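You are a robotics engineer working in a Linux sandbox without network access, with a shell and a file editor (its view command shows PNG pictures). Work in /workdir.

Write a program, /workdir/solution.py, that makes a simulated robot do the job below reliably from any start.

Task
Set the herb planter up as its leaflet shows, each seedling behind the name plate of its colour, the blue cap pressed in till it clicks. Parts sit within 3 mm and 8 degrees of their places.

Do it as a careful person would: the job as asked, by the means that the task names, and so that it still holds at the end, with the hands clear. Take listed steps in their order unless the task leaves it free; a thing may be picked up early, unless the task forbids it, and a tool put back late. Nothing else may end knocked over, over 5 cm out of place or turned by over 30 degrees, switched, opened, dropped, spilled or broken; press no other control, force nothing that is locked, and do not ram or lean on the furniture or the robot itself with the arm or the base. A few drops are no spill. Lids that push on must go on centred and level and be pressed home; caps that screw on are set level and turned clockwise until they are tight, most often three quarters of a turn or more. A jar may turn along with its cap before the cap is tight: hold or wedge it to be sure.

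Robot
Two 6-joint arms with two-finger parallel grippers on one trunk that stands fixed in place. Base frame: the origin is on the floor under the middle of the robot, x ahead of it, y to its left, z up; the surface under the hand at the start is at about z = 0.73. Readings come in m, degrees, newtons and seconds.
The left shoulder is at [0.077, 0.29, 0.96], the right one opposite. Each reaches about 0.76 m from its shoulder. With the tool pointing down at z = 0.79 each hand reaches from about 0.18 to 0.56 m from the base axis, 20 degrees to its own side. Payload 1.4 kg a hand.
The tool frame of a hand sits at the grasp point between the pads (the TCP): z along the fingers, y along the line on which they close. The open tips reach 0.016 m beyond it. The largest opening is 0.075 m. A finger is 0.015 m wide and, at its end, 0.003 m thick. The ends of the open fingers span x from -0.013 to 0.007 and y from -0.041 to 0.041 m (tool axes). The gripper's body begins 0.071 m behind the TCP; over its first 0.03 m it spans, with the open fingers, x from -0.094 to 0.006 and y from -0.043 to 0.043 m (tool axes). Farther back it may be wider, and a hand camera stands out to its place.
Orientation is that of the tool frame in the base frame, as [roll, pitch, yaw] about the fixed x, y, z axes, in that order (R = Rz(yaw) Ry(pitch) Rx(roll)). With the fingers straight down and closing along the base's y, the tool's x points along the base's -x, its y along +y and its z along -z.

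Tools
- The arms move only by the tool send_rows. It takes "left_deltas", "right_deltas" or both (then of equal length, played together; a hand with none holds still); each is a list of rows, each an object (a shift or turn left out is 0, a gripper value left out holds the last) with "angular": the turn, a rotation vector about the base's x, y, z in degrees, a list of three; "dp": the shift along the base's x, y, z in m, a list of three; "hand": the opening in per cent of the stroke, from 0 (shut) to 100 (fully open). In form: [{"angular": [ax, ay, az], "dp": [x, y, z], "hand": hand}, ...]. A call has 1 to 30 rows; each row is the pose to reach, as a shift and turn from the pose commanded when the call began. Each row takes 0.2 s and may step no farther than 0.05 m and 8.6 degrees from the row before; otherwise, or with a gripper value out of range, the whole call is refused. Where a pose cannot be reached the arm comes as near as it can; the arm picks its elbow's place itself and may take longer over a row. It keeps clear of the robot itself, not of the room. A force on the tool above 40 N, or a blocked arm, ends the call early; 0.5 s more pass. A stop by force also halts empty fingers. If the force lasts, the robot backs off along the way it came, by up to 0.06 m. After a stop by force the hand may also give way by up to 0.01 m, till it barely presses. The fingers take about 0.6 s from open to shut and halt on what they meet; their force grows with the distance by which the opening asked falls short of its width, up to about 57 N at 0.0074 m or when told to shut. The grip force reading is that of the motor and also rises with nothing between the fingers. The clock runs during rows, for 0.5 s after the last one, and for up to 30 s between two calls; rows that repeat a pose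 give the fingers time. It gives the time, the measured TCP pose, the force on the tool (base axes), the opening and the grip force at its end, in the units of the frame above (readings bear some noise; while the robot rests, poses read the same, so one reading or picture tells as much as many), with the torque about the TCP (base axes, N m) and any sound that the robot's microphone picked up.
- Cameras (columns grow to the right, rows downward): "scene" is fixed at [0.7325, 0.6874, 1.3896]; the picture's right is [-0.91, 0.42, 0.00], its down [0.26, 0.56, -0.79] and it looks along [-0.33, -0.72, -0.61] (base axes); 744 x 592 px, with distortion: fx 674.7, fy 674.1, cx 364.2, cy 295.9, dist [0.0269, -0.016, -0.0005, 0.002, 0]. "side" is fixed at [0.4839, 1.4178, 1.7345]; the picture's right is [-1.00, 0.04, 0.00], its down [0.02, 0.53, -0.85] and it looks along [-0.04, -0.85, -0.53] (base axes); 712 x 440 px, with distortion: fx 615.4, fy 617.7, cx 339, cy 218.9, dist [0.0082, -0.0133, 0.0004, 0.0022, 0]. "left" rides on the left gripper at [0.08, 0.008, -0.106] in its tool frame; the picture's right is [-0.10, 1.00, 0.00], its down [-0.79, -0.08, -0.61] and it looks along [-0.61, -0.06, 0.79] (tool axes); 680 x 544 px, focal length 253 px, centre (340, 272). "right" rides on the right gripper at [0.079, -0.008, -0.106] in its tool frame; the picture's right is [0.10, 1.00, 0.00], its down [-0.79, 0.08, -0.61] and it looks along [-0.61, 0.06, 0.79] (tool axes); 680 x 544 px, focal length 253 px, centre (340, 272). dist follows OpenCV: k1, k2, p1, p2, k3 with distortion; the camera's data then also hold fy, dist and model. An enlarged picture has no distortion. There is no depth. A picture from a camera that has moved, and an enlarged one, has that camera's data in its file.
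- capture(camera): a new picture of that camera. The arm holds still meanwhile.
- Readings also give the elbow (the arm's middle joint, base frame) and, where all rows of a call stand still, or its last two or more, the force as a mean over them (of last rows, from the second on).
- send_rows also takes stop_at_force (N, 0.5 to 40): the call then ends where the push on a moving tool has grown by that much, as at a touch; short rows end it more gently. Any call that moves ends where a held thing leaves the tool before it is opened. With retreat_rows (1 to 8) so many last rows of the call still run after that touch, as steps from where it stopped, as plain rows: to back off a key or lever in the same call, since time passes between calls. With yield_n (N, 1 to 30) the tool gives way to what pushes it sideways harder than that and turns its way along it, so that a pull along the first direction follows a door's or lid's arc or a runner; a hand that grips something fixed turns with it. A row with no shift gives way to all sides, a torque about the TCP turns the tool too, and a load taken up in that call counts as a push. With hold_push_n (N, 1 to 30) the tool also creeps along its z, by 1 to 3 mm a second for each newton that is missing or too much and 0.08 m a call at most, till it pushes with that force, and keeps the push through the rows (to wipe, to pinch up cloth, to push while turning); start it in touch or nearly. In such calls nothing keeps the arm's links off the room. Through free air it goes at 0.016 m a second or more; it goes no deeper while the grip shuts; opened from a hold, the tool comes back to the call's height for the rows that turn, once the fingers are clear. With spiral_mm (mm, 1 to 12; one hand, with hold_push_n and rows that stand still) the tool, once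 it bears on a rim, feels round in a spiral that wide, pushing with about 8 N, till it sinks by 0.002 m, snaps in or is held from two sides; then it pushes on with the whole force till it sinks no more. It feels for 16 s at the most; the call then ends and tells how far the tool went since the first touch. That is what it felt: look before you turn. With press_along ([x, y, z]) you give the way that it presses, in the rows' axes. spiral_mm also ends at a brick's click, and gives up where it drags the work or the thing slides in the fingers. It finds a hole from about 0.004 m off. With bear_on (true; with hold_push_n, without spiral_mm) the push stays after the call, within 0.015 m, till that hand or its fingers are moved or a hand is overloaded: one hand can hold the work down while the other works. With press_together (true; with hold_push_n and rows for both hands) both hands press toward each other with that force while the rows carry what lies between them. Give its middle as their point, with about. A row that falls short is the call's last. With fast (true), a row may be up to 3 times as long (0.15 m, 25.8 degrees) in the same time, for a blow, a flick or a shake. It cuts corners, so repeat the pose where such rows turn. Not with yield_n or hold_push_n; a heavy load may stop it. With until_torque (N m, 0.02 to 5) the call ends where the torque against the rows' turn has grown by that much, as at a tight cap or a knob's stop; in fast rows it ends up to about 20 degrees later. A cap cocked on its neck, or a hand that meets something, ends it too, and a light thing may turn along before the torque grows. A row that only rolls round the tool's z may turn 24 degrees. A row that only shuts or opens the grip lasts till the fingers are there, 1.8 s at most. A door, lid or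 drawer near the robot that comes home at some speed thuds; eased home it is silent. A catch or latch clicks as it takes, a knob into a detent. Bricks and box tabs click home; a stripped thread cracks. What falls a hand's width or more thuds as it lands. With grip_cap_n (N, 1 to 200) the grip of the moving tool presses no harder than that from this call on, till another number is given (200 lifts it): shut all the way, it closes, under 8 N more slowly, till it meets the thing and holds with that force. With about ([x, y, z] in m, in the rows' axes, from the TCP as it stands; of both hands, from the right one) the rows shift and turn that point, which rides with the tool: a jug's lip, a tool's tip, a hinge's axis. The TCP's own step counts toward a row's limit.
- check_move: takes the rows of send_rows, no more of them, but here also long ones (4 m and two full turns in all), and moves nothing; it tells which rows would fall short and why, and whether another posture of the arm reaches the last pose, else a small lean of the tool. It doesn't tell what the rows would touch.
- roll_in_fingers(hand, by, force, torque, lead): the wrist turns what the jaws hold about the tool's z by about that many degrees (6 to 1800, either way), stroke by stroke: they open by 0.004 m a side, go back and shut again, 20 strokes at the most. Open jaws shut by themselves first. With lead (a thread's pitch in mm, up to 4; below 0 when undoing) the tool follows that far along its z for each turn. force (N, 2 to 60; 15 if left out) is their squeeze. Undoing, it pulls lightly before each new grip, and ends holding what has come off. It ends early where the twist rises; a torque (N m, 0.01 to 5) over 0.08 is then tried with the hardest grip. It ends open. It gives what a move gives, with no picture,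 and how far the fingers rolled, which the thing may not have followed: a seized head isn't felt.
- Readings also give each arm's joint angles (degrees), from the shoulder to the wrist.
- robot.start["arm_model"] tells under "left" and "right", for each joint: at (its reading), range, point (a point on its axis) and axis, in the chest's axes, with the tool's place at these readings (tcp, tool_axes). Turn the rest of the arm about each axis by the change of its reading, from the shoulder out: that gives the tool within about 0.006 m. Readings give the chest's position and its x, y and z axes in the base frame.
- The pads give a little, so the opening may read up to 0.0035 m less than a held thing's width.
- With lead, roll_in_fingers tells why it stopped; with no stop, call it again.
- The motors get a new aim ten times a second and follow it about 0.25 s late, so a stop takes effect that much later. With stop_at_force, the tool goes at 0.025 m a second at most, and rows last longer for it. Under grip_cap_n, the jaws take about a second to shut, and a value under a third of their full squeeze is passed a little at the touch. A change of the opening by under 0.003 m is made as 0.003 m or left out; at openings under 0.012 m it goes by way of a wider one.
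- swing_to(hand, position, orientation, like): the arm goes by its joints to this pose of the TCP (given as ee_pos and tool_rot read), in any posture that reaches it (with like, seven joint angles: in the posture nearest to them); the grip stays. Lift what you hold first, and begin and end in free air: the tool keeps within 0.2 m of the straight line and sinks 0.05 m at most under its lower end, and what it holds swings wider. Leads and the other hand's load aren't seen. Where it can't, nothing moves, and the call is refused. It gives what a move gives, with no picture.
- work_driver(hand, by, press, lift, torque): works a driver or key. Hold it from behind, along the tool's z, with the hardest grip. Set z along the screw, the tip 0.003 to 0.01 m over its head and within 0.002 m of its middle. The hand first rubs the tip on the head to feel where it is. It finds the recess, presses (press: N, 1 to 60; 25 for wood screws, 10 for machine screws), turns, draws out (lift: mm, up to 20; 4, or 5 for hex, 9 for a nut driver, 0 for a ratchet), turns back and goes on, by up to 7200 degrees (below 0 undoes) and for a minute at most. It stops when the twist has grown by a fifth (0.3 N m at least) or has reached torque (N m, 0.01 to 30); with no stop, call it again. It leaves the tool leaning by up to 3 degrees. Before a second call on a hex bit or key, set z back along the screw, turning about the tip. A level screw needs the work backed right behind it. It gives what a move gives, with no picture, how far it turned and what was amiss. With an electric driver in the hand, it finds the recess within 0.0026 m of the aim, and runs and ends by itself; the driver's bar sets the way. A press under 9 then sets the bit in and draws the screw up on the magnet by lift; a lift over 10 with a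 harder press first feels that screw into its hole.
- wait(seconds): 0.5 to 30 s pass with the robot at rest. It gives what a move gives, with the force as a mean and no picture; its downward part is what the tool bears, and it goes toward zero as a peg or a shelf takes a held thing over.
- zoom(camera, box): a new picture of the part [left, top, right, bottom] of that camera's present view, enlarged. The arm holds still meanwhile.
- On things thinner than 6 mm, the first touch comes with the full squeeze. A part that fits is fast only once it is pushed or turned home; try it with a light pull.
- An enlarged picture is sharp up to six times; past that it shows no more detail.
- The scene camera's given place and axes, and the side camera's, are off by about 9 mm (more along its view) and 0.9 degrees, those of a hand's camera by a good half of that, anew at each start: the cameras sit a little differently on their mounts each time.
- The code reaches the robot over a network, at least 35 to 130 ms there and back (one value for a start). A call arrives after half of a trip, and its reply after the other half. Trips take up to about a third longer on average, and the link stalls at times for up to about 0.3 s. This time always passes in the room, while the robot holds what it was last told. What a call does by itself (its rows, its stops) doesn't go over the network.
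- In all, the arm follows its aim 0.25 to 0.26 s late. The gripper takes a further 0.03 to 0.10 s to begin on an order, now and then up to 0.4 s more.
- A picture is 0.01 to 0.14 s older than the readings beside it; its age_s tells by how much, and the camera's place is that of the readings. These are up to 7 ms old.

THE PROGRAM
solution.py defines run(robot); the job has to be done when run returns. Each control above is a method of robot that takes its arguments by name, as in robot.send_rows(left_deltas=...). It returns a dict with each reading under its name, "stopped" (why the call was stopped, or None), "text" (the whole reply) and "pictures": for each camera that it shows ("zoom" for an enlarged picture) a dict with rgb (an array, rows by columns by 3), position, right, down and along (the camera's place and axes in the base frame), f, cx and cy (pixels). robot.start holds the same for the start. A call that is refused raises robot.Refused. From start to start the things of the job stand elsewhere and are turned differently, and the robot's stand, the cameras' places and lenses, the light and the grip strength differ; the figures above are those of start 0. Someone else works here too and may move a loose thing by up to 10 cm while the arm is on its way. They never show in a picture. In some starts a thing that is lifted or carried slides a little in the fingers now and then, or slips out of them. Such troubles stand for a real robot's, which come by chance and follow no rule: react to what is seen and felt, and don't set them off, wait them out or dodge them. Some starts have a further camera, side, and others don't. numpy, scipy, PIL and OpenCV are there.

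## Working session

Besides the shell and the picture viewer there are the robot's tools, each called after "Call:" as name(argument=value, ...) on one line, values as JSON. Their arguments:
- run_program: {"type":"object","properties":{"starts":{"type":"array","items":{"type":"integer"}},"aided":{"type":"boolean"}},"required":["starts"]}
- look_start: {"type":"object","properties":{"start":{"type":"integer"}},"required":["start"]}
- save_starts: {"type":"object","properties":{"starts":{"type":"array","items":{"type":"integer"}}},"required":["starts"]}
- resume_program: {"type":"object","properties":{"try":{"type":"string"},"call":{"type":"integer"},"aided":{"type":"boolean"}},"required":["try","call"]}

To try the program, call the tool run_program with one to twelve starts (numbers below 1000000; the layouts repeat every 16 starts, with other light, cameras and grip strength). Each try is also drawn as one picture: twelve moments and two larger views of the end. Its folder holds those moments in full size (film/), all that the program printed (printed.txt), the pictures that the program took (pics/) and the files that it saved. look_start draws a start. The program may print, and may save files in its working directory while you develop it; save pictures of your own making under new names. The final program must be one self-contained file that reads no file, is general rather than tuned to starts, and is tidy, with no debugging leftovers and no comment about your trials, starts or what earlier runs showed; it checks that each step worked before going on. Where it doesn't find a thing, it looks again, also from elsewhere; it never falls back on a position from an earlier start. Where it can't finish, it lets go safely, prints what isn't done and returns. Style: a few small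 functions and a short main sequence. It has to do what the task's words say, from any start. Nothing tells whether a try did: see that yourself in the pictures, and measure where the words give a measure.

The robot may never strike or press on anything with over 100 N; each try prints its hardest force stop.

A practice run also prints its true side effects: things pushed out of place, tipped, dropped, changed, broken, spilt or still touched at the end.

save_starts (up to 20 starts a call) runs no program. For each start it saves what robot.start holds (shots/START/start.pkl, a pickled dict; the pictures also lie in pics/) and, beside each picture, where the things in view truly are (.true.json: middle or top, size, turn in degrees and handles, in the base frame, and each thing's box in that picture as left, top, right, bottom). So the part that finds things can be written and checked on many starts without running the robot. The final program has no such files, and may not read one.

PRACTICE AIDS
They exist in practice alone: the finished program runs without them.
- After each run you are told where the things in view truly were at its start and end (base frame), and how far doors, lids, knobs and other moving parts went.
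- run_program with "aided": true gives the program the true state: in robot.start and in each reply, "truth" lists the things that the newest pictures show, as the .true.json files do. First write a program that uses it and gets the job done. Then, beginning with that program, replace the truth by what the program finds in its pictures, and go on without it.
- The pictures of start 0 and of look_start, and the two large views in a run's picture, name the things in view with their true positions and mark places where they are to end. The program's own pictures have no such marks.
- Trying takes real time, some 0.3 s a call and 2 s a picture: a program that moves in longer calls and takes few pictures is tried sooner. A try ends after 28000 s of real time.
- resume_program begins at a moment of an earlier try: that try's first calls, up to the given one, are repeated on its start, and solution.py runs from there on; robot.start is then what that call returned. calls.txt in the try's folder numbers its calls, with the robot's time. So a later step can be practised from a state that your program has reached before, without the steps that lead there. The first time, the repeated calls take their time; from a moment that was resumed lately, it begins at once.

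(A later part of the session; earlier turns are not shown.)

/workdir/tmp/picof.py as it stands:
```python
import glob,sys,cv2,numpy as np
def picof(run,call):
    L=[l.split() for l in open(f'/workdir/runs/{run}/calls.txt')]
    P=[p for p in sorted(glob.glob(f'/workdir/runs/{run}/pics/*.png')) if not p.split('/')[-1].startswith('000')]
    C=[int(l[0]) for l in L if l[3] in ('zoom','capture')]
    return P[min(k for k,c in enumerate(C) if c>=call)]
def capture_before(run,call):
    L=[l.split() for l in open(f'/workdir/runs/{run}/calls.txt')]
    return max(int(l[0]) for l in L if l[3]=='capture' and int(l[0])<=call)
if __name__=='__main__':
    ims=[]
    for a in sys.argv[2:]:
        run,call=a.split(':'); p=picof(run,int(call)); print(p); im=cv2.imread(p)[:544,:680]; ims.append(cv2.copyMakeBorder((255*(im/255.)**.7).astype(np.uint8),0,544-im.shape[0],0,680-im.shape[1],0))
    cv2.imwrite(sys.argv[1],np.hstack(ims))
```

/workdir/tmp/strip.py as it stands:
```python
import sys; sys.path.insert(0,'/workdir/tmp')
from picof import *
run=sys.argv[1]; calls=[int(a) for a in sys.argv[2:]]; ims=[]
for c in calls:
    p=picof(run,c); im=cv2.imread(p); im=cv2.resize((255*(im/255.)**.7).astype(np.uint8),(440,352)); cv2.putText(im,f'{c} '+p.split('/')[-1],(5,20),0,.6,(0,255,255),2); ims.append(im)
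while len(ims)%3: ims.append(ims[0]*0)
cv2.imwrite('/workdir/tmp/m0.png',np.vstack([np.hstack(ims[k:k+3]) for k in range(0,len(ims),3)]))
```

Call:
run_program(starts=[356,357,358,359,360,361,362,363,364,365,366,367])

```text
start 356: the program ran to its end; ended at 745 s after 755 calls; force stops 0; side effects: none; picture: runs/079_start356/film.png
truly, at the start (base frame, m): planter lid middle [0.626, 0.033, 0.738], turned -38.0 degrees; growing cup middle [0.242, 0.07, 0.752], turned 48.0 degrees; basil seedling middle [0.663, -0.143, 0.772], turned -50.0 degrees; basil name plate middle [0.427, -0.11, 0.754], turned -32.0 degrees; growing cup middle [0.403, 0.156, 0.752], turned 139.0 degrees; chives seedling middle [0.728, -0.18, 0.772], turned -151.0 degrees; chives name plate middle [0.3, -0.031, 0.754], turned -32.0 degrees; growing cup middle [0.31, 0.111, 0.752], turned -69.0 degrees; thyme seedling middle [0.678, -0.225, 0.772], turned -59.0 degrees; thyme name plate middle [0.363, -0.07, 0.754], turned -32.0 degrees; dipstick middle [0.499, -0.219, 0.77], turned -48.0 degrees; filler cap middle [0.551, -0.271, 0.74], turned -78.0 degrees; label rack middle [0.363, -0.07, 0.738], turned -32.0 degrees; dipstick block middle [0.499, -0.219, 0.744], turned -48.0 degrees; plum jar middle [0.187, 0.194, 0.753], turned -63.0 degrees; lemon jar middle [0.247, 0.255, 0.753], turned -45.0 degrees
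truly, at the end (base frame, m): planter lid middle [0.531, -0.021, 0.793], turned -45.0 degrees; growing cup middle [0.512, -0.001, 0.787], turned 85.0 degrees; basil seedling middle [0.465, 0.044, 0.811], turned -62.0 degrees; basil name plate middle [0.427, 0.006, 0.756], turned -46.0 degrees; growing cup middle [0.557, -0.047, 0.787], turned 104.0 degrees; chives seedling middle [0.512, -0.002, 0.811], turned -127.0 degrees; chives name plate middle [0.472, -0.039, 0.756], turned -45.0 degrees; growing cup middle [0.465, 0.044, 0.787], turned -81.0 degrees; thyme seedling middle [0.557, -0.047, 0.811], turned -47.0 degrees; thyme name plate middle [0.517, -0.085, 0.756], turned -45.0 degrees; dipstick middle [0.614, -0.103, 0.783], turned -73.0 degrees; filler cap middle [0.592, -0.082, 0.804], turned -78.0 degrees; address label middle [0.368, 0.424, 0.805], turned -45.0 degrees; fig jar middle [0.308, 0.315, 0.753], turned -27.0 degrees; lime jar middle [0.247, 0.375, 0.753], turned -36.0 degrees; label feeder middle [0.386, 0.443, 0.767], turned -45.0 degrees
Looking again, as the lid is not where it was.
The planter is set up.

start 357: the program ran to its end; ended at 1080 s after 959 calls; force stops 0; side effects: none; picture: runs/079_start357/film.png
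truly, at the start (base frame, m): planter lid middle [0.488, 0.14, 0.738], turned -136.0 degrees; growing cup middle [0.32, -0.002, 0.752], turned -160.0 degrees; basil seedling middle [0.702, -0.198, 0.772], turned -37.0 degrees; basil name plate middle [0.509, -0.192, 0.754], turned -41.0 degrees; growing cup middle [0.48, 0.243, 0.752], turned -37.0 degrees; chives seedling middle [0.786, -0.102, 0.772], turned -20.0 degrees; chives name plate middle [0.396, -0.093, 0.754], turned -41.0 degrees; growing cup middle [0.359, 0.132, 0.752], turned 147.0 degrees; thyme seedling middle [0.656, -0.238, 0.772], turned -130.0 degrees; thyme name plate middle [0.453, -0.143, 0.754], turned -41.0 degrees; dipstick middle [0.546, -0.275, 0.77], turned -62.0 degrees; filler cap middle [0.622, -0.324, 0.74], turned -32.0 degrees; plum jar middle [0.223, 0.159, 0.753], turned -63.0 degrees; lemon jar middle [0.283, 0.219, 0.753], turned -45.0 degrees; cherry jar middle [0.163, 0.219, 0.753], turned -72.0 degrees; apricot jar middle [0.223, 0.279, 0.753], turned -54.0 degrees
truly, at the end (base frame, m): planter lid middle [0.566, -0.057, 0.793], turned -45.0 degrees; growing cup middle [0.546, -0.036, 0.787], turned -158.0 degrees; basil seedling middle [0.502, 0.008, 0.811], turned -13.0 degrees; basil name plate middle [0.463, -0.03, 0.756], turned -46.0 degrees; growing cup middle [0.501, 0.008, 0.787], turned -72.0 degrees; chives seedling middle [0.546, -0.037, 0.811], turned 58.0 degrees; chives name plate middle [0.508, -0.075, 0.756], turned -45.0 degrees; growing cup middle [0.591, -0.083, 0.787], turned 99.0 degrees; thyme seedling middle [0.591, -0.083, 0.811], turned -119.0 degrees; thyme name plate middle [0.553, -0.12, 0.756], turned -45.0 degrees; dipstick middle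 [0.649, -0.139, 0.783], turned -61.0 degrees; filler cap middle [0.626, -0.118, 0.804], turned -38.0 degrees; address label middle [0.403, 0.389, 0.805], turned -45.0 degrees; fig jar middle [0.343, 0.279, 0.753], turned -27.0 degrees; lime jar middle [0.283, 0.339, 0.753], turned -36.0 degrees; label feeder middle [0.421, 0.407, 0.767], turned -45.0 degrees
The planter is set up.

start 358: the program ran to its end; ended at 829 s after 814 calls; force stops 0; side effects: none; picture: runs/079_start358/film.png
truly, at the start (base frame, m): planter lid middle [0.552, -0.113, 0.738], turned -135.0 degrees; growing cup middle [0.648, 0.101, 0.752], turned -77.0 degrees; basil seedling middle [0.354, -0.185, 0.772], turned -158.0 degrees; basil name plate middle [0.347, 0.024, 0.754], turned -136.0 degrees; growing cup middle [0.737, 0.028, 0.752], turned 91.0 degrees; chives seedling middle [0.471, -0.287, 0.772], turned -118.0 degrees; chives name plate middle [0.455, 0.128, 0.754], turned -136.0 degrees; growing cup middle [0.61, -0.162, 0.752], turned 64.0 degrees; thyme seedling middle [0.257, -0.15, 0.772], turned 76.0 degrees; thyme name plate middle [0.401, 0.076, 0.754], turned -136.0 degrees; dipstick middle [0.27, -0.032, 0.77], turned -129.0 degrees; filler cap middle [0.2, -0.069, 0.74], turned -115.0 degrees; label rack middle [0.401, 0.076, 0.738], turned -136.0 degrees; dipstick block middle [0.27, -0.032, 0.744], turned -129.0 degrees; planter trough middle [0.464, -0.025, 0.761], turned -135.0 degrees; wooden tray middle [0.17, -0.339, 0.747], turned -135.0 degrees
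truly, at the end (base frame, m): planter lid middle [0.474, -0.036, 0.793], turned -135.0 degrees; growing cup middle [0.495, -0.016, 0.787], turned -63.0 degrees; basil seedling middle [0.538, 0.029, 0.811], turned -122.0 degrees; basil name plate middle [0.5, 0.068, 0.756], turned -136.0 degrees; growing cup middle [0.448, -0.061, 0.787], turned 88.0 degrees; chives seedling middle [0.494, -0.016, 0.811], turned -82.0 degrees; chives name plate middle [0.455, 0.022, 0.756], turned -135.0 degrees; growing cup middle [0.539, 0.029, 0.787], turned 100.0 degrees; thyme seedling middle [0.448, -0.062, 0.811], turned 40.0 degrees; thyme name plate middle [0.41, -0.024, 0.756], turned -135.0 degrees; dipstick middle [0.393, -0.118, 0.783], turned -141.0 degrees; filler cap middle [0.413, -0.097, 0.804], turned -67.0 degrees; wooden tray middle [0.17, -0.339, 0.747], turned -135.0 degrees; label rack middle [0.402, 0.075, 0.738], turned -136.0 degrees; dipstick block middle [0.273, -0.029, 0.744], turned -129.0 degrees; planter trough middle [0.464, -0.026, 0.761], turned -135.0 degrees
The planter is set up.

start 359: the program ran to its end; ended at 889 s after 902 calls; force stops 0; side effects: none; picture: runs/079_start359/film.png
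truly, at the start (base frame, m): planter lid middle [0.646, -0.062, 0.738], turned 89.0 degrees; growing cup middle [0.475, 0.21, 0.752], turned 129.0 degrees; basil seedling middle [0.492, -0.219, 0.772], turned -115.0 degrees; basil name plate middle [0.336, -0.005, 0.754], turned -81.0 degrees; growing cup middle [0.569, 0.176, 0.752], turned 0.0 degrees; chives seedling middle [0.577, -0.16, 0.772], turned 90.0 degrees; chives name plate middle [0.312, 0.143, 0.754], turned -81.0 degrees; growing cup middle [0.494, 0.303, 0.752], turned 16.0 degrees; thyme seedling middle [0.402, -0.17, 0.772], turned -99.0 degrees; thyme name plate middle [0.324, 0.069, 0.754], turned -81.0 degrees; dipstick middle [0.299, -0.096, 0.77], turned -67.0 degrees; filler cap middle [0.382, -0.241, 0.74], turned -48.0 degrees; dipstick block middle [0.299, -0.096, 0.744], turned -67.0 degrees; planter trough middle [0.446, 0.01, 0.761], turned -90.0 degrees; label rack middle [0.324, 0.069, 0.738], turned -81.0 degrees; plum jar middle [0.37, 0.405, 0.753], turned -108.0 degrees
truly, at the end (base frame, m): planter lid middle [0.461, 0.01, 0.793], turned -90.0 degrees; growing cup middle [0.461, -0.026, 0.787], turned 106.0 degrees; basil seedling middle [0.462, 0.102, 0.811], turned -79.0 degrees; basil name plate middle [0.407, 0.103, 0.756], turned -90.0 degrees; growing cup middle [0.462, 0.102, 0.787], turned -75.0 degrees; chives seedling middle [0.461, 0.038, 0.811], turned 114.0 degrees; chives name plate middle [0.407, 0.039, 0.756], turned -90.0 degrees; growing cup middle [0.461, 0.039, 0.787], turned -68.0 degrees; thyme seedling middle [0.462, -0.025, 0.811], turned -87.0 degrees; thyme name plate middle [0.406, -0.025, 0.756], turned -90.0 degrees; dipstick middle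 [0.461, -0.106, 0.783], turned -6.0 degrees; filler cap middle [0.461, -0.076, 0.804], turned -84.0 degrees; plum jar middle [0.37, 0.405, 0.753], turned -108.0 degrees; lemon jar middle [0.455, 0.405, 0.753], turned -90.0 degrees; cherry jar middle [0.37, 0.49, 0.753], turned -117.0 degrees; wooden tray middle [0.46, -0.42, 0.747], turned -90.0 degrees
Looking again, as the lid is not where it was.
Looking again, as the fingers missed the lid.
Looking again, as the cup 2 is not where it was.
The planter is set up.

start 360: the program ran to its end; ended at 750 s after 725 calls; force stops 0; side effects: none; picture: runs/079_start360/film.png
truly, at the start (base frame, m): planter lid middle [0.622, 0.107, 0.738], turned -82.0 degrees; growing cup middle [0.515, 0.141, 0.752], turned 13.0 degrees; basil seedling middle [0.449, -0.3, 0.772], turned -111.0 degrees; basil name plate middle [0.334, -0.078, 0.754], turned -79.0 degrees; growing cup middle [0.42, 0.126, 0.752], turned 52.0 degrees; chives seedling middle [0.572, -0.258, 0.772], turned 139.0 degrees; chives name plate middle [0.305, 0.069, 0.754], turned -79.0 degrees; growing cup middle [0.621, -0.174, 0.752], turned -74.0 degrees; thyme seedling middle [0.395, -0.29, 0.772], turned -90.0 degrees; thyme name plate middle [0.32, -0.004, 0.754], turned -79.0 degrees; dipstick middle [0.294, -0.194, 0.77], turned -87.0 degrees; filler cap middle [0.304, -0.29, 0.74], turned -75.0 degrees; dipstick block middle [0.294, -0.194, 0.744], turned -87.0 degrees; label rack middle [0.32, -0.004, 0.738], turned -79.0 degrees; planter trough middle [0.446, -0.09, 0.761], turned -90.0 degrees; plum jar middle [0.37, 0.305, 0.753], turned -108.0 degrees
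truly, at the end (base frame, m): planter lid middle [0.461, -0.091, 0.793], turned -90.0 degrees; growing cup middle [0.461, -0.127, 0.787], turned -10.0 degrees; basil seedling middle [0.462, 0.002, 0.811], turned -75.0 degrees; basil name plate middle [0.406, 0.002, 0.756], turned -90.0 degrees; growing cup middle [0.46, -0.063, 0.787], turned 89.0 degrees; chives seedling middle [0.461, -0.062, 0.811], turned 166.0 degrees; chives name plate middle [0.407, -0.063, 0.756], turned -90.0 degrees; growing cup middle [0.461, 0.001, 0.787], turned -25.0 degrees; thyme seedling middle [0.461, -0.128, 0.811], turned -66.0 degrees; thyme name plate middle [0.407, -0.127, 0.756], turned -90.0 degrees; dipstick middle [0.461, -0.207, 0.783], turned -27.0 degrees; filler cap middle [0.461, -0.177, 0.804], turned -116.0 degrees; plum jar middle [0.37, 0.305, 0.753], turned -108.0 degrees; cherry jar middle [0.37, 0.39, 0.753], turned -117.0 degrees; lemon jar middle [0.455, 0.305, 0.753], turned -90.0 degrees; apricot jar middle [0.455, 0.39, 0.753], turned -99.0 degrees
The planter is set up.

start 361: the program ran to its end; ended at 744 s after 766 calls; force stops 0; side effects: none; picture: runs/079_start361/film.png
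truly, at the start (base frame, m): planter lid middle [0.41, 0.261, 0.738], turned 147.0 degrees; growing cup middle [0.194, 0.147, 0.752], turned 62.0 degrees; basil seedling middle [0.618, 0.026, 0.772], turned -58.0 degrees; basil name plate middle [0.341, -0.053, 0.754], turned -57.0 degrees; growing cup middle [0.299, 0.171, 0.752], turned 60.0 degrees; chives seedling middle [0.636, -0.061, 0.772], turned 16.0 degrees; chives name plate middle [0.259, 0.072, 0.754], turned -57.0 degrees; growing cup middle [0.576, 0.119, 0.752], turned 78.0 degrees; thyme seedling middle [0.584, -0.152, 0.772], turned -33.0 degrees; thyme name plate middle [0.3, 0.01, 0.754], turned -57.0 degrees; dipstick middle [0.437, -0.14, 0.77], turned -71.0 degrees; filler cap middle [0.5, -0.203, 0.74], turned -25.0 degrees; label rack middle [0.3, 0.01, 0.738], turned -57.0 degrees; lemon jar middle [0.177, 0.325, 0.753], turned -45.0 degrees; plum jar middle [0.117, 0.265, 0.753], turned -63.0 degrees; planter trough middle [0.45, 0.04, 0.761], turned -45.0 degrees
truly, at the end (base frame, m): planter lid middle [0.46, 0.05, 0.793], turned -45.0 degrees; growing cup middle [0.395, 0.116, 0.787], turned 11.0 degrees; basil seedling middle [0.395, 0.115, 0.811], turned -45.0 degrees; basil name plate middle [0.356, 0.077, 0.756], turned -45.0 degrees; growing cup middle [0.486, 0.025, 0.787], turned 60.0 degrees; chives seedling middle [0.441, 0.069, 0.811], turned 53.0 degrees; chives name plate middle [0.401, 0.032, 0.756], turned -45.0 degrees; growing cup middle [0.44, 0.069, 0.787], turned 54.0 degrees; thyme seedling middle [0.486, 0.024, 0.811], turned -10.0 degrees; thyme name plate middle [0.447, -0.015, 0.756], turned -45.0 degrees; dipstick middle [0.543, -0.032, 0.783],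 turned -59.0 degrees; filler cap middle [0.521, -0.011, 0.804], turned -6.0 degrees; address label middle [0.297, 0.495, 0.805], turned -45.0 degrees; fig jar middle [0.237, 0.385, 0.753], turned -27.0 degrees; lemon jar middle [0.177, 0.325, 0.753], turned -45.0 degrees; label feeder middle [0.315, 0.513, 0.767], turned -45.0 degrees
The planter is set up.

start 362: the program ran to its end; ended at 809 s after 781 calls; force stops 0; side effects: none; picture: runs/079_start362/film.png
truly, at the start (base frame, m): planter lid middle [0.672, 0.112, 0.738], turned 135.0 degrees; growing cup middle [0.265, 0.153, 0.752], turned -84.0 degrees; basil seedling middle [0.702, -0.122, 0.772], turned 90.0 degrees; basil name plate middle [0.441, -0.088, 0.754], turned -62.0 degrees; growing cup middle [0.376, 0.159, 0.752], turned -45.0 degrees; chives seedling middle [0.718, -0.027, 0.772], turned -141.0 degrees; chives name plate middle [0.371, 0.044, 0.754], turned -62.0 degrees; growing cup middle [0.396, 0.291, 0.752], turned 10.0 degrees; thyme seedling middle [0.624, -0.107, 0.772], turned 152.0 degrees; thyme name plate middle [0.406, -0.022, 0.754], turned -62.0 degrees; dipstick middle [0.538, -0.114, 0.77], turned -75.0 degrees; filler cap middle [0.593, -0.222, 0.74], turned -19.0 degrees; label rack middle [0.406, -0.022, 0.738], turned -62.0 degrees; plum jar middle [0.187, 0.265, 0.753], turned -63.0 degrees; dipstick block middle [0.538, -0.114, 0.744], turned -75.0 degrees; lemon jar middle [0.247, 0.325, 0.753], turned -45.0 degrees
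truly, at the end (base frame, m): planter lid middle [0.531, 0.05, 0.793], turned -45.0 degrees; growing cup middle [0.512, 0.069, 0.787], turned -59.0 degrees; basil seedling middle [0.466, 0.115, 0.811], turned 108.0 degrees; basil name plate middle [0.428, 0.076, 0.756], turned -45.0 degrees; growing cup middle [0.556, 0.024, 0.787], turned -69.0 degrees; chives seedling middle [0.511, 0.07, 0.811], turned -130.0 degrees; chives name plate middle [0.472, 0.032, 0.756], turned -45.0 degrees; growing cup middle [0.466, 0.115, 0.787], turned -38.0 degrees; thyme seedling middle [0.557, 0.024, 0.811], turned 164.0 degrees; thyme name plate middle [0.518, -0.014, 0.756], turned -45.0 degrees; dipstick middle [0.614, -0.032, 0.783], turned -75.0 degrees; filler cap middle [0.592, -0.011, 0.804], turned 4.0 degrees; address label middle [0.368, 0.495, 0.805], turned -45.0 degrees; fig jar middle [0.308, 0.385, 0.753], turned -27.0 degrees; lemon jar middle [0.247, 0.325, 0.753], turned -45.0 degrees; lime jar middle [0.247, 0.445, 0.753], turned -36.0 degrees
Looking again, as the lid is not where it was.
The planter is set up.

start 363: the program ran to its end; ended at 765 s after 804 calls; force stops 0; side effects: none; picture: runs/079_start363/film.png
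truly, at the start (base frame, m): planter lid middle [0.58, 0.218, 0.738], turned 149.0 degrees; growing cup middle [0.206, 0.146, 0.752], turned 152.0 degrees; basil seedling middle [0.633, -0.059, 0.772], turned 84.0 degrees; basil name plate middle [0.423, -0.07, 0.754], turned -61.0 degrees; growing cup middle [0.238, 0.258, 0.752], turned -168.0 degrees; chives seedling middle [0.713, -0.024, 0.772], turned -72.0 degrees; chives name plate middle [0.349, 0.061, 0.754], turned -61.0 degrees; growing cup middle [0.341, 0.271, 0.752], turned -46.0 degrees; thyme seedling middle [0.602, -0.116, 0.772], turned -37.0 degrees; thyme name plate middle [0.386, -0.004, 0.754], turned -61.0 degrees; dipstick middle [0.492, -0.112, 0.77], turned -50.0 degrees; filler cap middle [0.555, -0.161, 0.74], turned -23.0 degrees; label rack middle [0.386, -0.004, 0.738], turned -61.0 degrees; planter trough middle [0.485, 0.075, 0.761], turned -45.0 degrees; plum jar middle [0.152, 0.301, 0.753], turned -63.0 degrees; lemon jar middle [0.212, 0.361, 0.753], turned -45.0 degrees
truly, at the end (base frame, m): planter lid middle [0.496, 0.085, 0.793], turned -45.0 degrees; growing cup middle [0.476, 0.104, 0.787], turned 72.0 degrees; basil seedling middle [0.431, 0.149, 0.811], turned 108.0 degrees; basil name plate middle [0.392, 0.112, 0.756], turned -45.0 degrees; growing cup middle [0.522, 0.06, 0.787], turned -72.0 degrees; chives seedling middle [0.476, 0.104, 0.811], turned -50.0 degrees; chives name plate middle [0.437, 0.067, 0.756], turned -46.0 degrees; growing cup middle [0.431, 0.151, 0.787], turned -93.0 degrees; thyme seedling middle [0.521, 0.059, 0.811], turned -25.0 degrees; thyme name plate middle [0.482, 0.022, 0.756], turned -45.0 degrees; dipstick middle [0.579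, 0.003, 0.783], turned -38.0 degrees; filler cap middle [0.557, 0.024, 0.804], turned -17.0 degrees; fig jar middle [0.272, 0.421, 0.753], turned -27.0 degrees; lemon jar middle [0.212, 0.361, 0.753], turned -45.0 degrees; address label middle [0.332, 0.53, 0.805], turned -45.0 degrees; plum jar middle [0.152, 0.301, 0.753], turned -63.0 degrees
The planter is set up.

start 364: the program ran to its end; ended at 758 s after 778 calls; force stops 0; side effects: none; picture: runs/079_start364/film.png
truly, at the start (base frame, m): planter lid middle [0.467, 0.259, 0.738], turned 118.0 degrees; growing cup middle [0.199, 0.132, 0.752], turned -124.0 degrees; basil seedling middle [0.614, 0.033, 0.772], turned -35.0 degrees; basil name plate middle [0.338, -0.07, 0.754], turned -52.0 degrees; growing cup middle [0.314, 0.182, 0.752], turned 150.0 degrees; chives seedling middle [0.62, -0.09, 0.772], turned -170.0 degrees; chives name plate middle [0.246, 0.048, 0.754], turned -52.0 degrees; growing cup middle [0.267, 0.296, 0.752], turned -50.0 degrees; thyme seedling middle [0.56, -0.12, 0.772], turned -174.0 degrees; thyme name plate middle [0.292, -0.011, 0.754], turned -52.0 degrees; dipstick middle [0.458, -0.105, 0.77], turned -69.0 degrees; filler cap middle [0.485, -0.167, 0.74], turned -36.0 degrees; planter trough middle [0.45, 0.04, 0.761], turned -45.0 degrees; lemon jar middle [0.177, 0.325, 0.753], turned -45.0 degrees; fig jar middle [0.237, 0.385, 0.753], turned -27.0 degrees; plum jar middle [0.117, 0.265, 0.753], turned -63.0 degrees
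truly, at the end (base frame, m): planter lid middle [0.46, 0.049, 0.793], turned -45.0 degrees; growing cup middle [0.395, 0.115, 0.787], turned -173.0 degrees; basil seedling middle [0.395, 0.114, 0.811], turned -23.0 degrees; basil name plate middle [0.357, 0.077, 0.756], turned -45.0 degrees; growing cup middle [0.486, 0.023, 0.787], turned 139.0 degrees; chives seedling middle [0.441, 0.069, 0.811], turned -145.0 degrees; chives name plate middle [0.401, 0.032, 0.761], turned -45.0 degrees; growing cup middle [0.439, 0.068, 0.787], turned -97.0 degrees; thyme seedling middle [0.486, 0.024, 0.811], turned -163.0 degrees; thyme name plate middle [0.446, -0.014, 0.756], turned -45.0 degrees; dipstick middle [0.542, -0.034, 0.783], turned -57.0 degrees; filler cap middle [0.521, -0.012, 0.804], turned -23.0 degrees; address label middle [0.297, 0.495, 0.805], turned -45.0 degrees; fig jar middle [0.237, 0.385, 0.753], turned -27.0 degrees; lemon jar middle [0.177, 0.325, 0.753], turned -45.0 degrees; label feeder middle [0.315, 0.513, 0.767], turned -45.0 degrees
Not seen in place: chives plate.

start 365: the program ran to its end; ended at 891 s after 847 calls; force stops 0; side effects: none; picture: runs/079_start365/film.png
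truly, at the start (base frame, m): planter lid middle [0.585, -0.151, 0.738], turned 36.0 degrees; growing cup middle [0.599, 0.225, 0.752], turned -54.0 degrees; basil seedling middle [0.317, -0.216, 0.772], turned -137.0 degrees; basil name plate middle [0.366, 0.035, 0.754], turned -137.0 degrees; growing cup middle [0.695, 0.112, 0.752], turned -116.0 degrees; chives seedling middle [0.368, -0.192, 0.772], turned -148.0 degrees; chives name plate middle [0.475, 0.138, 0.754], turned -137.0 degrees; growing cup middle [0.747, 0.019, 0.752], turned 21.0 degrees; thyme seedling middle [0.319, -0.135, 0.772], turned -150.0 degrees; thyme name plate middle [0.421, 0.087, 0.754], turned -137.0 degrees; dipstick middle [0.272, -0.048, 0.77], turned -130.0 degrees; filler cap middle [0.246, -0.138, 0.74], turned -155.0 degrees; dipstick block middle [0.272, -0.048, 0.744], turned -130.0 degrees; label rack middle [0.421, 0.087, 0.738], turned -137.0 degrees; planter trough middle [0.464, -0.025, 0.761], turned -135.0 degrees; wooden tray middle [0.17, -0.339, 0.747], turned -135.0 degrees
truly, at the end (base frame, m): planter lid middle [0.475, -0.036, 0.793], turned -135.0 degrees; growing cup middle [0.494, -0.016, 0.787], turned -79.0 degrees; basil seedling middle [0.539, 0.03, 0.811], turned -101.0 degrees; basil name plate middle [0.501, 0.068, 0.756], turned -135.0 degrees; growing cup middle [0.54, 0.029, 0.787], turned -103.0 degrees; chives seedling middle [0.494, -0.017, 0.811], turned -138.0 degrees; chives name plate middle [0.455, 0.022, 0.756], turned -135.0 degrees; growing cup middle [0.45, -0.062, 0.787], turned -4.0 degrees; thyme seedling middle [0.45, -0.062, 0.811], turned -150.0 degrees; thyme name plate middle [0.41, -0.023, 0.756], turned -135.0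 degrees; dipstick middle [0.393, -0.118, 0.783], turned -142.0 degrees; filler cap middle [0.414, -0.096, 0.804], turned 145.0 degrees; wooden tray middle [0.17, -0.339, 0.747], turned -135.0 degrees; label rack middle [0.422, 0.086, 0.738], turned -136.0 degrees; dipstick block middle [0.275, -0.044, 0.744], turned -130.0 degrees; planter trough middle [0.464, -0.026, 0.761], turned -135.0 degrees
The planter is set up.

start 366: the program ran to its end; ended at 800 s after 830 calls; force stops 0; side effects: none; picture: runs/079_start366/film.png
truly, at the start (base frame, m): planter lid middle [0.63, 0.162, 0.738], turned 161.0 degrees; growing cup middle [0.321, 0.142, 0.752], turned -22.0 degrees; basil seedling middle [0.677, -0.07, 0.772], turned 136.0 degrees; basil name plate middle [0.431, -0.077, 0.754], turned -40.0 degrees; growing cup middle [0.398, 0.315, 0.752], turned 107.0 degrees; chives seedling middle [0.723, -0.026, 0.772], turned 45.0 degrees; chives name plate middle [0.317, 0.02, 0.754], turned -40.0 degrees; growing cup middle [0.268, 0.22, 0.752], turned -89.0 degrees; thyme seedling middle [0.618, -0.116, 0.772], turned -16.0 degrees; thyme name plate middle [0.374, -0.029, 0.754], turned -40.0 degrees; dipstick middle [0.522, -0.172, 0.77], turned -50.0 degrees; filler cap middle [0.58, -0.226, 0.74], turned -65.0 degrees; label rack middle [0.374, -0.029, 0.738], turned -40.0 degrees; plum jar middle [0.187, 0.265, 0.753], turned -63.0 degrees; lemon jar middle [0.247, 0.325, 0.753], turned -45.0 degrees; dipstick block middle [0.522, -0.172, 0.744], turned -50.0 degrees
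truly, at the end (base frame, m): planter lid middle [0.53, 0.05, 0.793], turned -45.0 degrees; growing cup middle [0.51, 0.07, 0.787], turned -34.0 degrees; basil seedling middle [0.464, 0.115, 0.811], turned 148.0 degrees; basil name plate middle [0.428, 0.077, 0.756], turned -45.0 degrees; growing cup middle [0.466, 0.115, 0.787], turned 77.0 degrees; chives seedling middle [0.51, 0.069, 0.811], turned 45.0 degrees; chives name plate middle [0.473, 0.032, 0.756], turned -45.0 degrees; growing cup middle [0.555, 0.023, 0.787], turned -150.0 degrees; thyme seedling middle [0.556, 0.024, 0.811], turned -4.0 degrees; thyme name plate middle [0.518, -0.014, 0.756], turned -44.0 degrees; dipstick middle [0.613, -0.032, 0.783], turned -39.0 degrees; filler cap middle [0.591, -0.011, 0.804], turned -60.0 degrees; address label middle [0.368, 0.495, 0.805], turned -45.0 degrees; fig jar middle [0.308, 0.385, 0.753], turned -27.0 degrees; lemon jar middle [0.247, 0.325, 0.753], turned -45.0 degrees; lime jar middle [0.247, 0.445, 0.753], turned -36.0 degrees
Looking again, as the cup 1 is not where it was.
The planter is set up.

start 367: the program ran to its end; ended at 841 s after 813 calls; force stops 0; side effects: none; picture: runs/079_start367/film.png
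truly, at the start (base frame, m): planter lid middle [0.593, -0.086, 0.738], turned -144.0 degrees; growing cup middle [0.541, 0.181, 0.752], turned 42.0 degrees; basil seedling middle [0.32, -0.205, 0.772], turned -107.0 degrees; basil name plate middle [0.355, 0.014, 0.754], turned -126.0 degrees; growing cup middle [0.773, 0.079, 0.752], turned -21.0 degrees; chives seedling middle [0.388, -0.218, 0.772], turned 148.0 degrees; chives name plate middle [0.442, 0.136, 0.754], turned -126.0 degrees; growing cup middle [0.606, 0.213, 0.752], turned 44.0 degrees; thyme seedling middle [0.301, -0.119, 0.772], turned -156.0 degrees; thyme name plate middle [0.398, 0.075, 0.754], turned -126.0 degrees; dipstick middle [0.288, -0.032, 0.77], turned -137.0 degrees; filler cap middle [0.225, -0.115, 0.74], turned -26.0 degrees; label rack middle [0.398, 0.075, 0.738], turned -126.0 degrees; dipstick block middle [0.288, -0.032, 0.744], turned -137.0 degrees; planter trough middle [0.464, -0.026, 0.761], turned -135.0 degrees; wooden tray middle [0.17, -0.339, 0.747], turned -135.0 degrees
truly, at the end (base frame, m): planter lid middle [0.474, -0.036, 0.793], turned -135.0 degrees; growing cup middle [0.493, -0.016, 0.787], turned 18.0 degrees; basil seedling middle [0.538, 0.029, 0.811], turned -70.0 degrees; basil name plate middle [0.501, 0.068, 0.756], turned -136.0 degrees; growing cup middle [0.448, -0.062, 0.787], turned -67.0 degrees; chives seedling middle [0.495, -0.016, 0.811], turned 179.0 degrees; chives name plate middle [0.455, 0.022, 0.756], turned -135.0 degrees; growing cup middle [0.539, 0.029, 0.787], turned 44.0 degrees; thyme seedling middle [0.448, -0.061, 0.811], turned -168.0 degrees; thyme name plate middle [0.41, -0.023, 0.756], turned -135.0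 degrees; dipstick middle [0.392, -0.119, 0.783], turned -149.0 degrees; filler cap middle [0.413, -0.097, 0.804], turned -87.0 degrees; wooden tray middle [0.17, -0.339, 0.747], turned -135.0 degrees; label rack middle [0.4, 0.075, 0.738], turned -125.0 degrees; dipstick block middle [0.291, -0.03, 0.744], turned -137.0 degrees; planter trough middle [0.464, -0.026, 0.761], turned -135.0 degrees
The planter is set up.
```

```bash
cd /workdir; awk '{printf "%s:%s ", $1, substr($4,1,2)} END{print ""}' runs/079_start364/calls.txt | cut -c1-1900 | fold -w 200; sed -n '/^def certainty/,/^def /p;/^def refind/,/^def /p;/^def showing/,/^def /p;/^def agreement/,/^def /p' dev/p2_fit.py
```

```text
1:se 2:zo 3:se 4:zo 5:se 6:zo 7:se 8:zo 9:se 10:se 11:zo 12:zo 13:wa 14:wa 15:zo 16:wa 17:wa 18:zo 19:se 20:wa 21:ca 22:zo 23:se 24:wa 25:wa 26:ca 27:zo 28:se 29:wa 30:ca 31:zo 32:se 33:wa 34:zo 35:se
 36:se 37:wa 38:wa 39:ca 40:zo 41:zo 42:zo 43:zo 44:se 45:wa 46:wa 47:ca 48:zo 49:zo 50:zo 51:zo 52:se 53:se 54:se 55:se 56:se 57:se 58:se 59:se 60:wa 61:wa 62:ca 63:zo 64:zo 65:zo 66:zo 67:se 68:se 6
9:wa 70:wa 71:ca 72:zo 73:zo 74:zo 75:zo 76:se 77:wa 78:wa 79:ca 80:zo 81:se 82:wa 83:ca 84:zo 85:se 86:wa 87:ca 88:zo 89:se 90:wa 91:zo 92:se 93:se 94:wa 95:wa 96:ca 97:zo 98:zo 99:zo 100:zo 101:se 1
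02:wa 103:wa 104:ca 105:zo 106:zo 107:zo 108:zo 109:se 110:wa 111:ca 112:zo 113:zo 114:zo 115:zo 116:se 117:se 118:se 119:se 120:se 121:se 122:se 123:se 124:se 125:se 126:se 127:se 128:wa 129:ca 130:z
o 131:zo 132:zo 133:zo 134:se 135:se 136:wa 137:ca 138:zo 139:zo 140:zo 141:zo 142:se 143:wa 144:wa 145:ca 146:zo 147:se 148:wa 149:wa 150:ca 151:zo 152:se 153:wa 154:wa 155:ca 156:zo 157:se 158:wa 15
9:zo 160:se 161:se 162:wa 163:wa 164:ca 165:zo 166:zo 167:zo 168:zo 169:se 170:wa 171:ca 172:zo 173:zo 174:zo 175:zo 176:se 177:se 178:se 179:se 180:se 181:se 182:se 183:wa 184:wa 185:ca 186:zo 187:zo
 188:zo 189:zo 190:se 191:se 192:wa 193:wa 194:ca 195:zo 196:zo 197:zo 198:zo 199:se 200:wa 201:wa 202:ca 203:zo 204:se 205:wa 206:ca 207:zo 208:se 209:wa 210:wa 211:ca 212:zo 213:se 214:wa 215:zo 216
:se 217:se 218:se 219:wa 220:wa 221:ca 222:zo 223:zo 224:zo 225:zo 226:se 227:wa 228:ca 229:zo 230:zo 231:zo 232:zo 233:se 234:wa 235:ca 236:zo 237:zo 238:zo 239:zo 240:se 241:wa 242:wa 243:ca 244:zo 
245:zo 246:zo 247:zo 248:se 249:se 250:se 251:wa 252:ca 253:zo 254:zo 255:zo 256:zo 257:se 258:se 259:wa 260:wa 261:ca 262:zo 263:se 264:wa 265:ca 266:zo 267:se 268:wa 269:ca 270:zo 271:se 272:wa 273:
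zo 274:se 275:se 276:wa 277:wa 278:ca 279:wa 280:wa 281:ca 282:zo 283:zo 284:zo 285:zo 286:se 287:wa
def agreement(views, body, others):
    """How well the body's edges lie on those of the pictures: about 1 if it is there, under 0.4 if not, NaN unseen."""
    found = [hit for view in views for hit in hits(view, body, others)]
    return sum(found) / (len(found) + 2) / (.6 if body.shape is TROUGH else .9) if len(found) > 7 else np.nan


def certainty(views, body, others):
def certainty(views, body, others):
    """How surely the thing is there, going by its edges and its colour in the two views that show it best."""
    scores = []
    for view in views:
        P = body.shape.painted[in_sight(view, body, body.shape.painted, others)]
        if len(P) > max(3, len(body.shape.painted) / 12):
            paint = view.evidence(put(inv(view.camera.world) @ body.world, P), 8 + COLOURS.index(body.colour), 0)
            scores.append(agreement([view], body, others) * min(1, .25 + 1.3 * paint.mean() ** .5))
    scores = sorted(score for score in scores if score >= 0)
    return np.mean(scores[-2:]) - .1 * (len(scores) < min(2, len(views))) if scores else np.nan


def marks(view, body, others, most):
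def showing(views, body, others, count=3):
    """The body's mean agreement in the views that show it best; 0 where none shows it."""
    scores = sorted(score for score in (agreement([view], body, others) for view in views) if score >= 0)
    return np.mean(scores[-count:] or 0)


def refind(views, body, mover, slack, others):
def refind(views, body, mover, slack, others):
    """Search for a better pose of the body by shifting the mover, and keep it if it is clearly better."""
    pairs, kept, tries = [(view, body) for view in views], mover.slack, []
    for wide in (False, True):
        mover.slack = slack if wide else kept
        if wide:
            search(pairs, mover, others)
        fit(pairs, others, (4, 3, 2), [mover])
        tries.append((np.nan_to_num(agreement(views, body, others)) - .08 * wide, mover.T))
    log("refind", body.name, tries[0][0], tries[1][0] + .08, untwist(inv(tries[0][1]) @ tries[1][1]))  #dbg
    mover.T, mover.slack = best_of(tries), kept


def realign(views, mover, step, counts, others):
```

View /workdir/runs/079_start364/film.png

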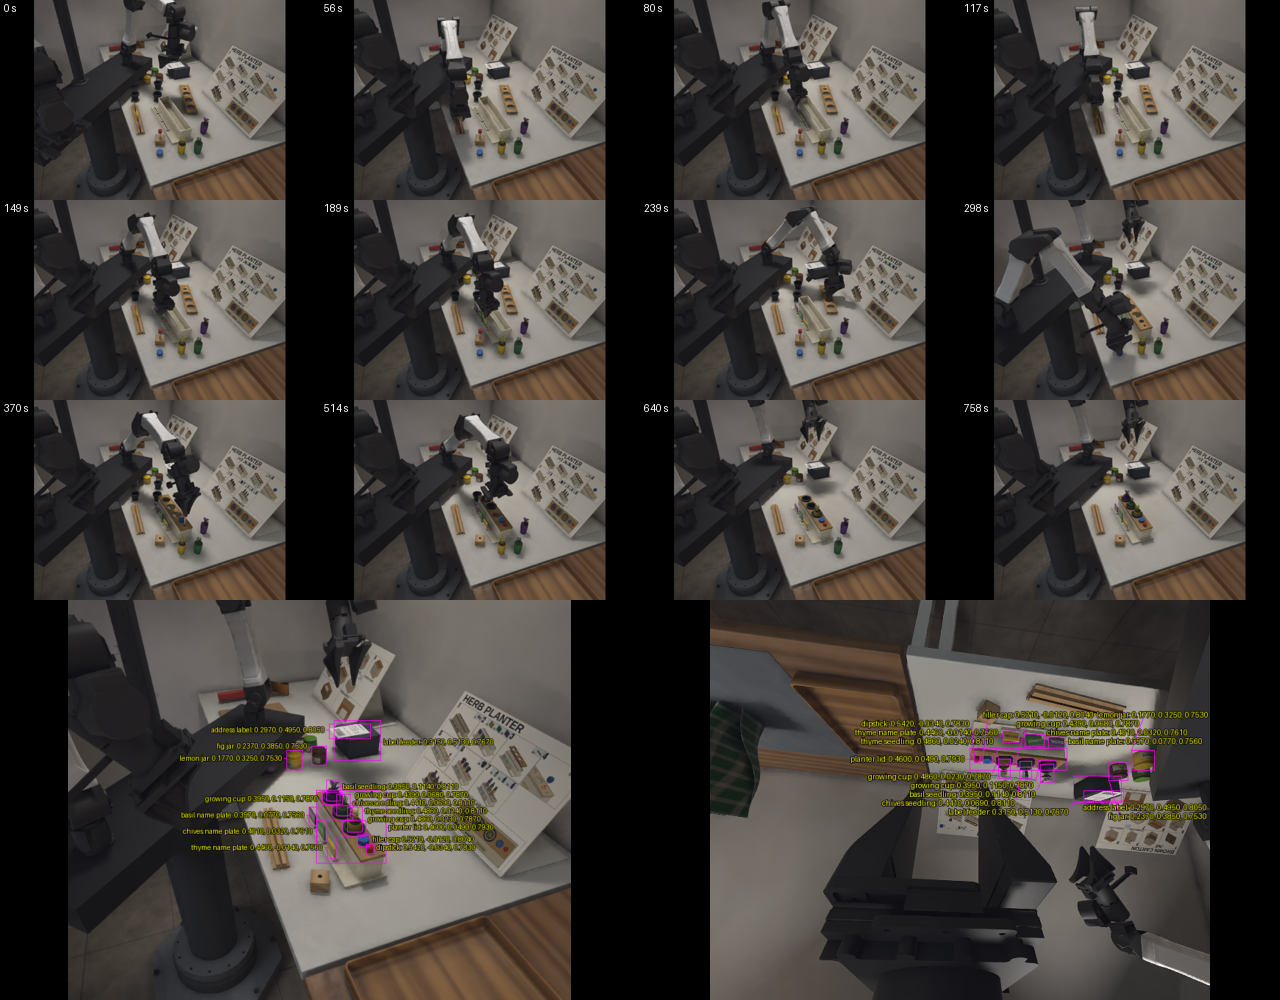

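```bash
cd /workdir; python3 tmp/strip.py 079_start364 131 132 133 138 139 140 141 165 166 187 196 197
```

```text
(no output)
```

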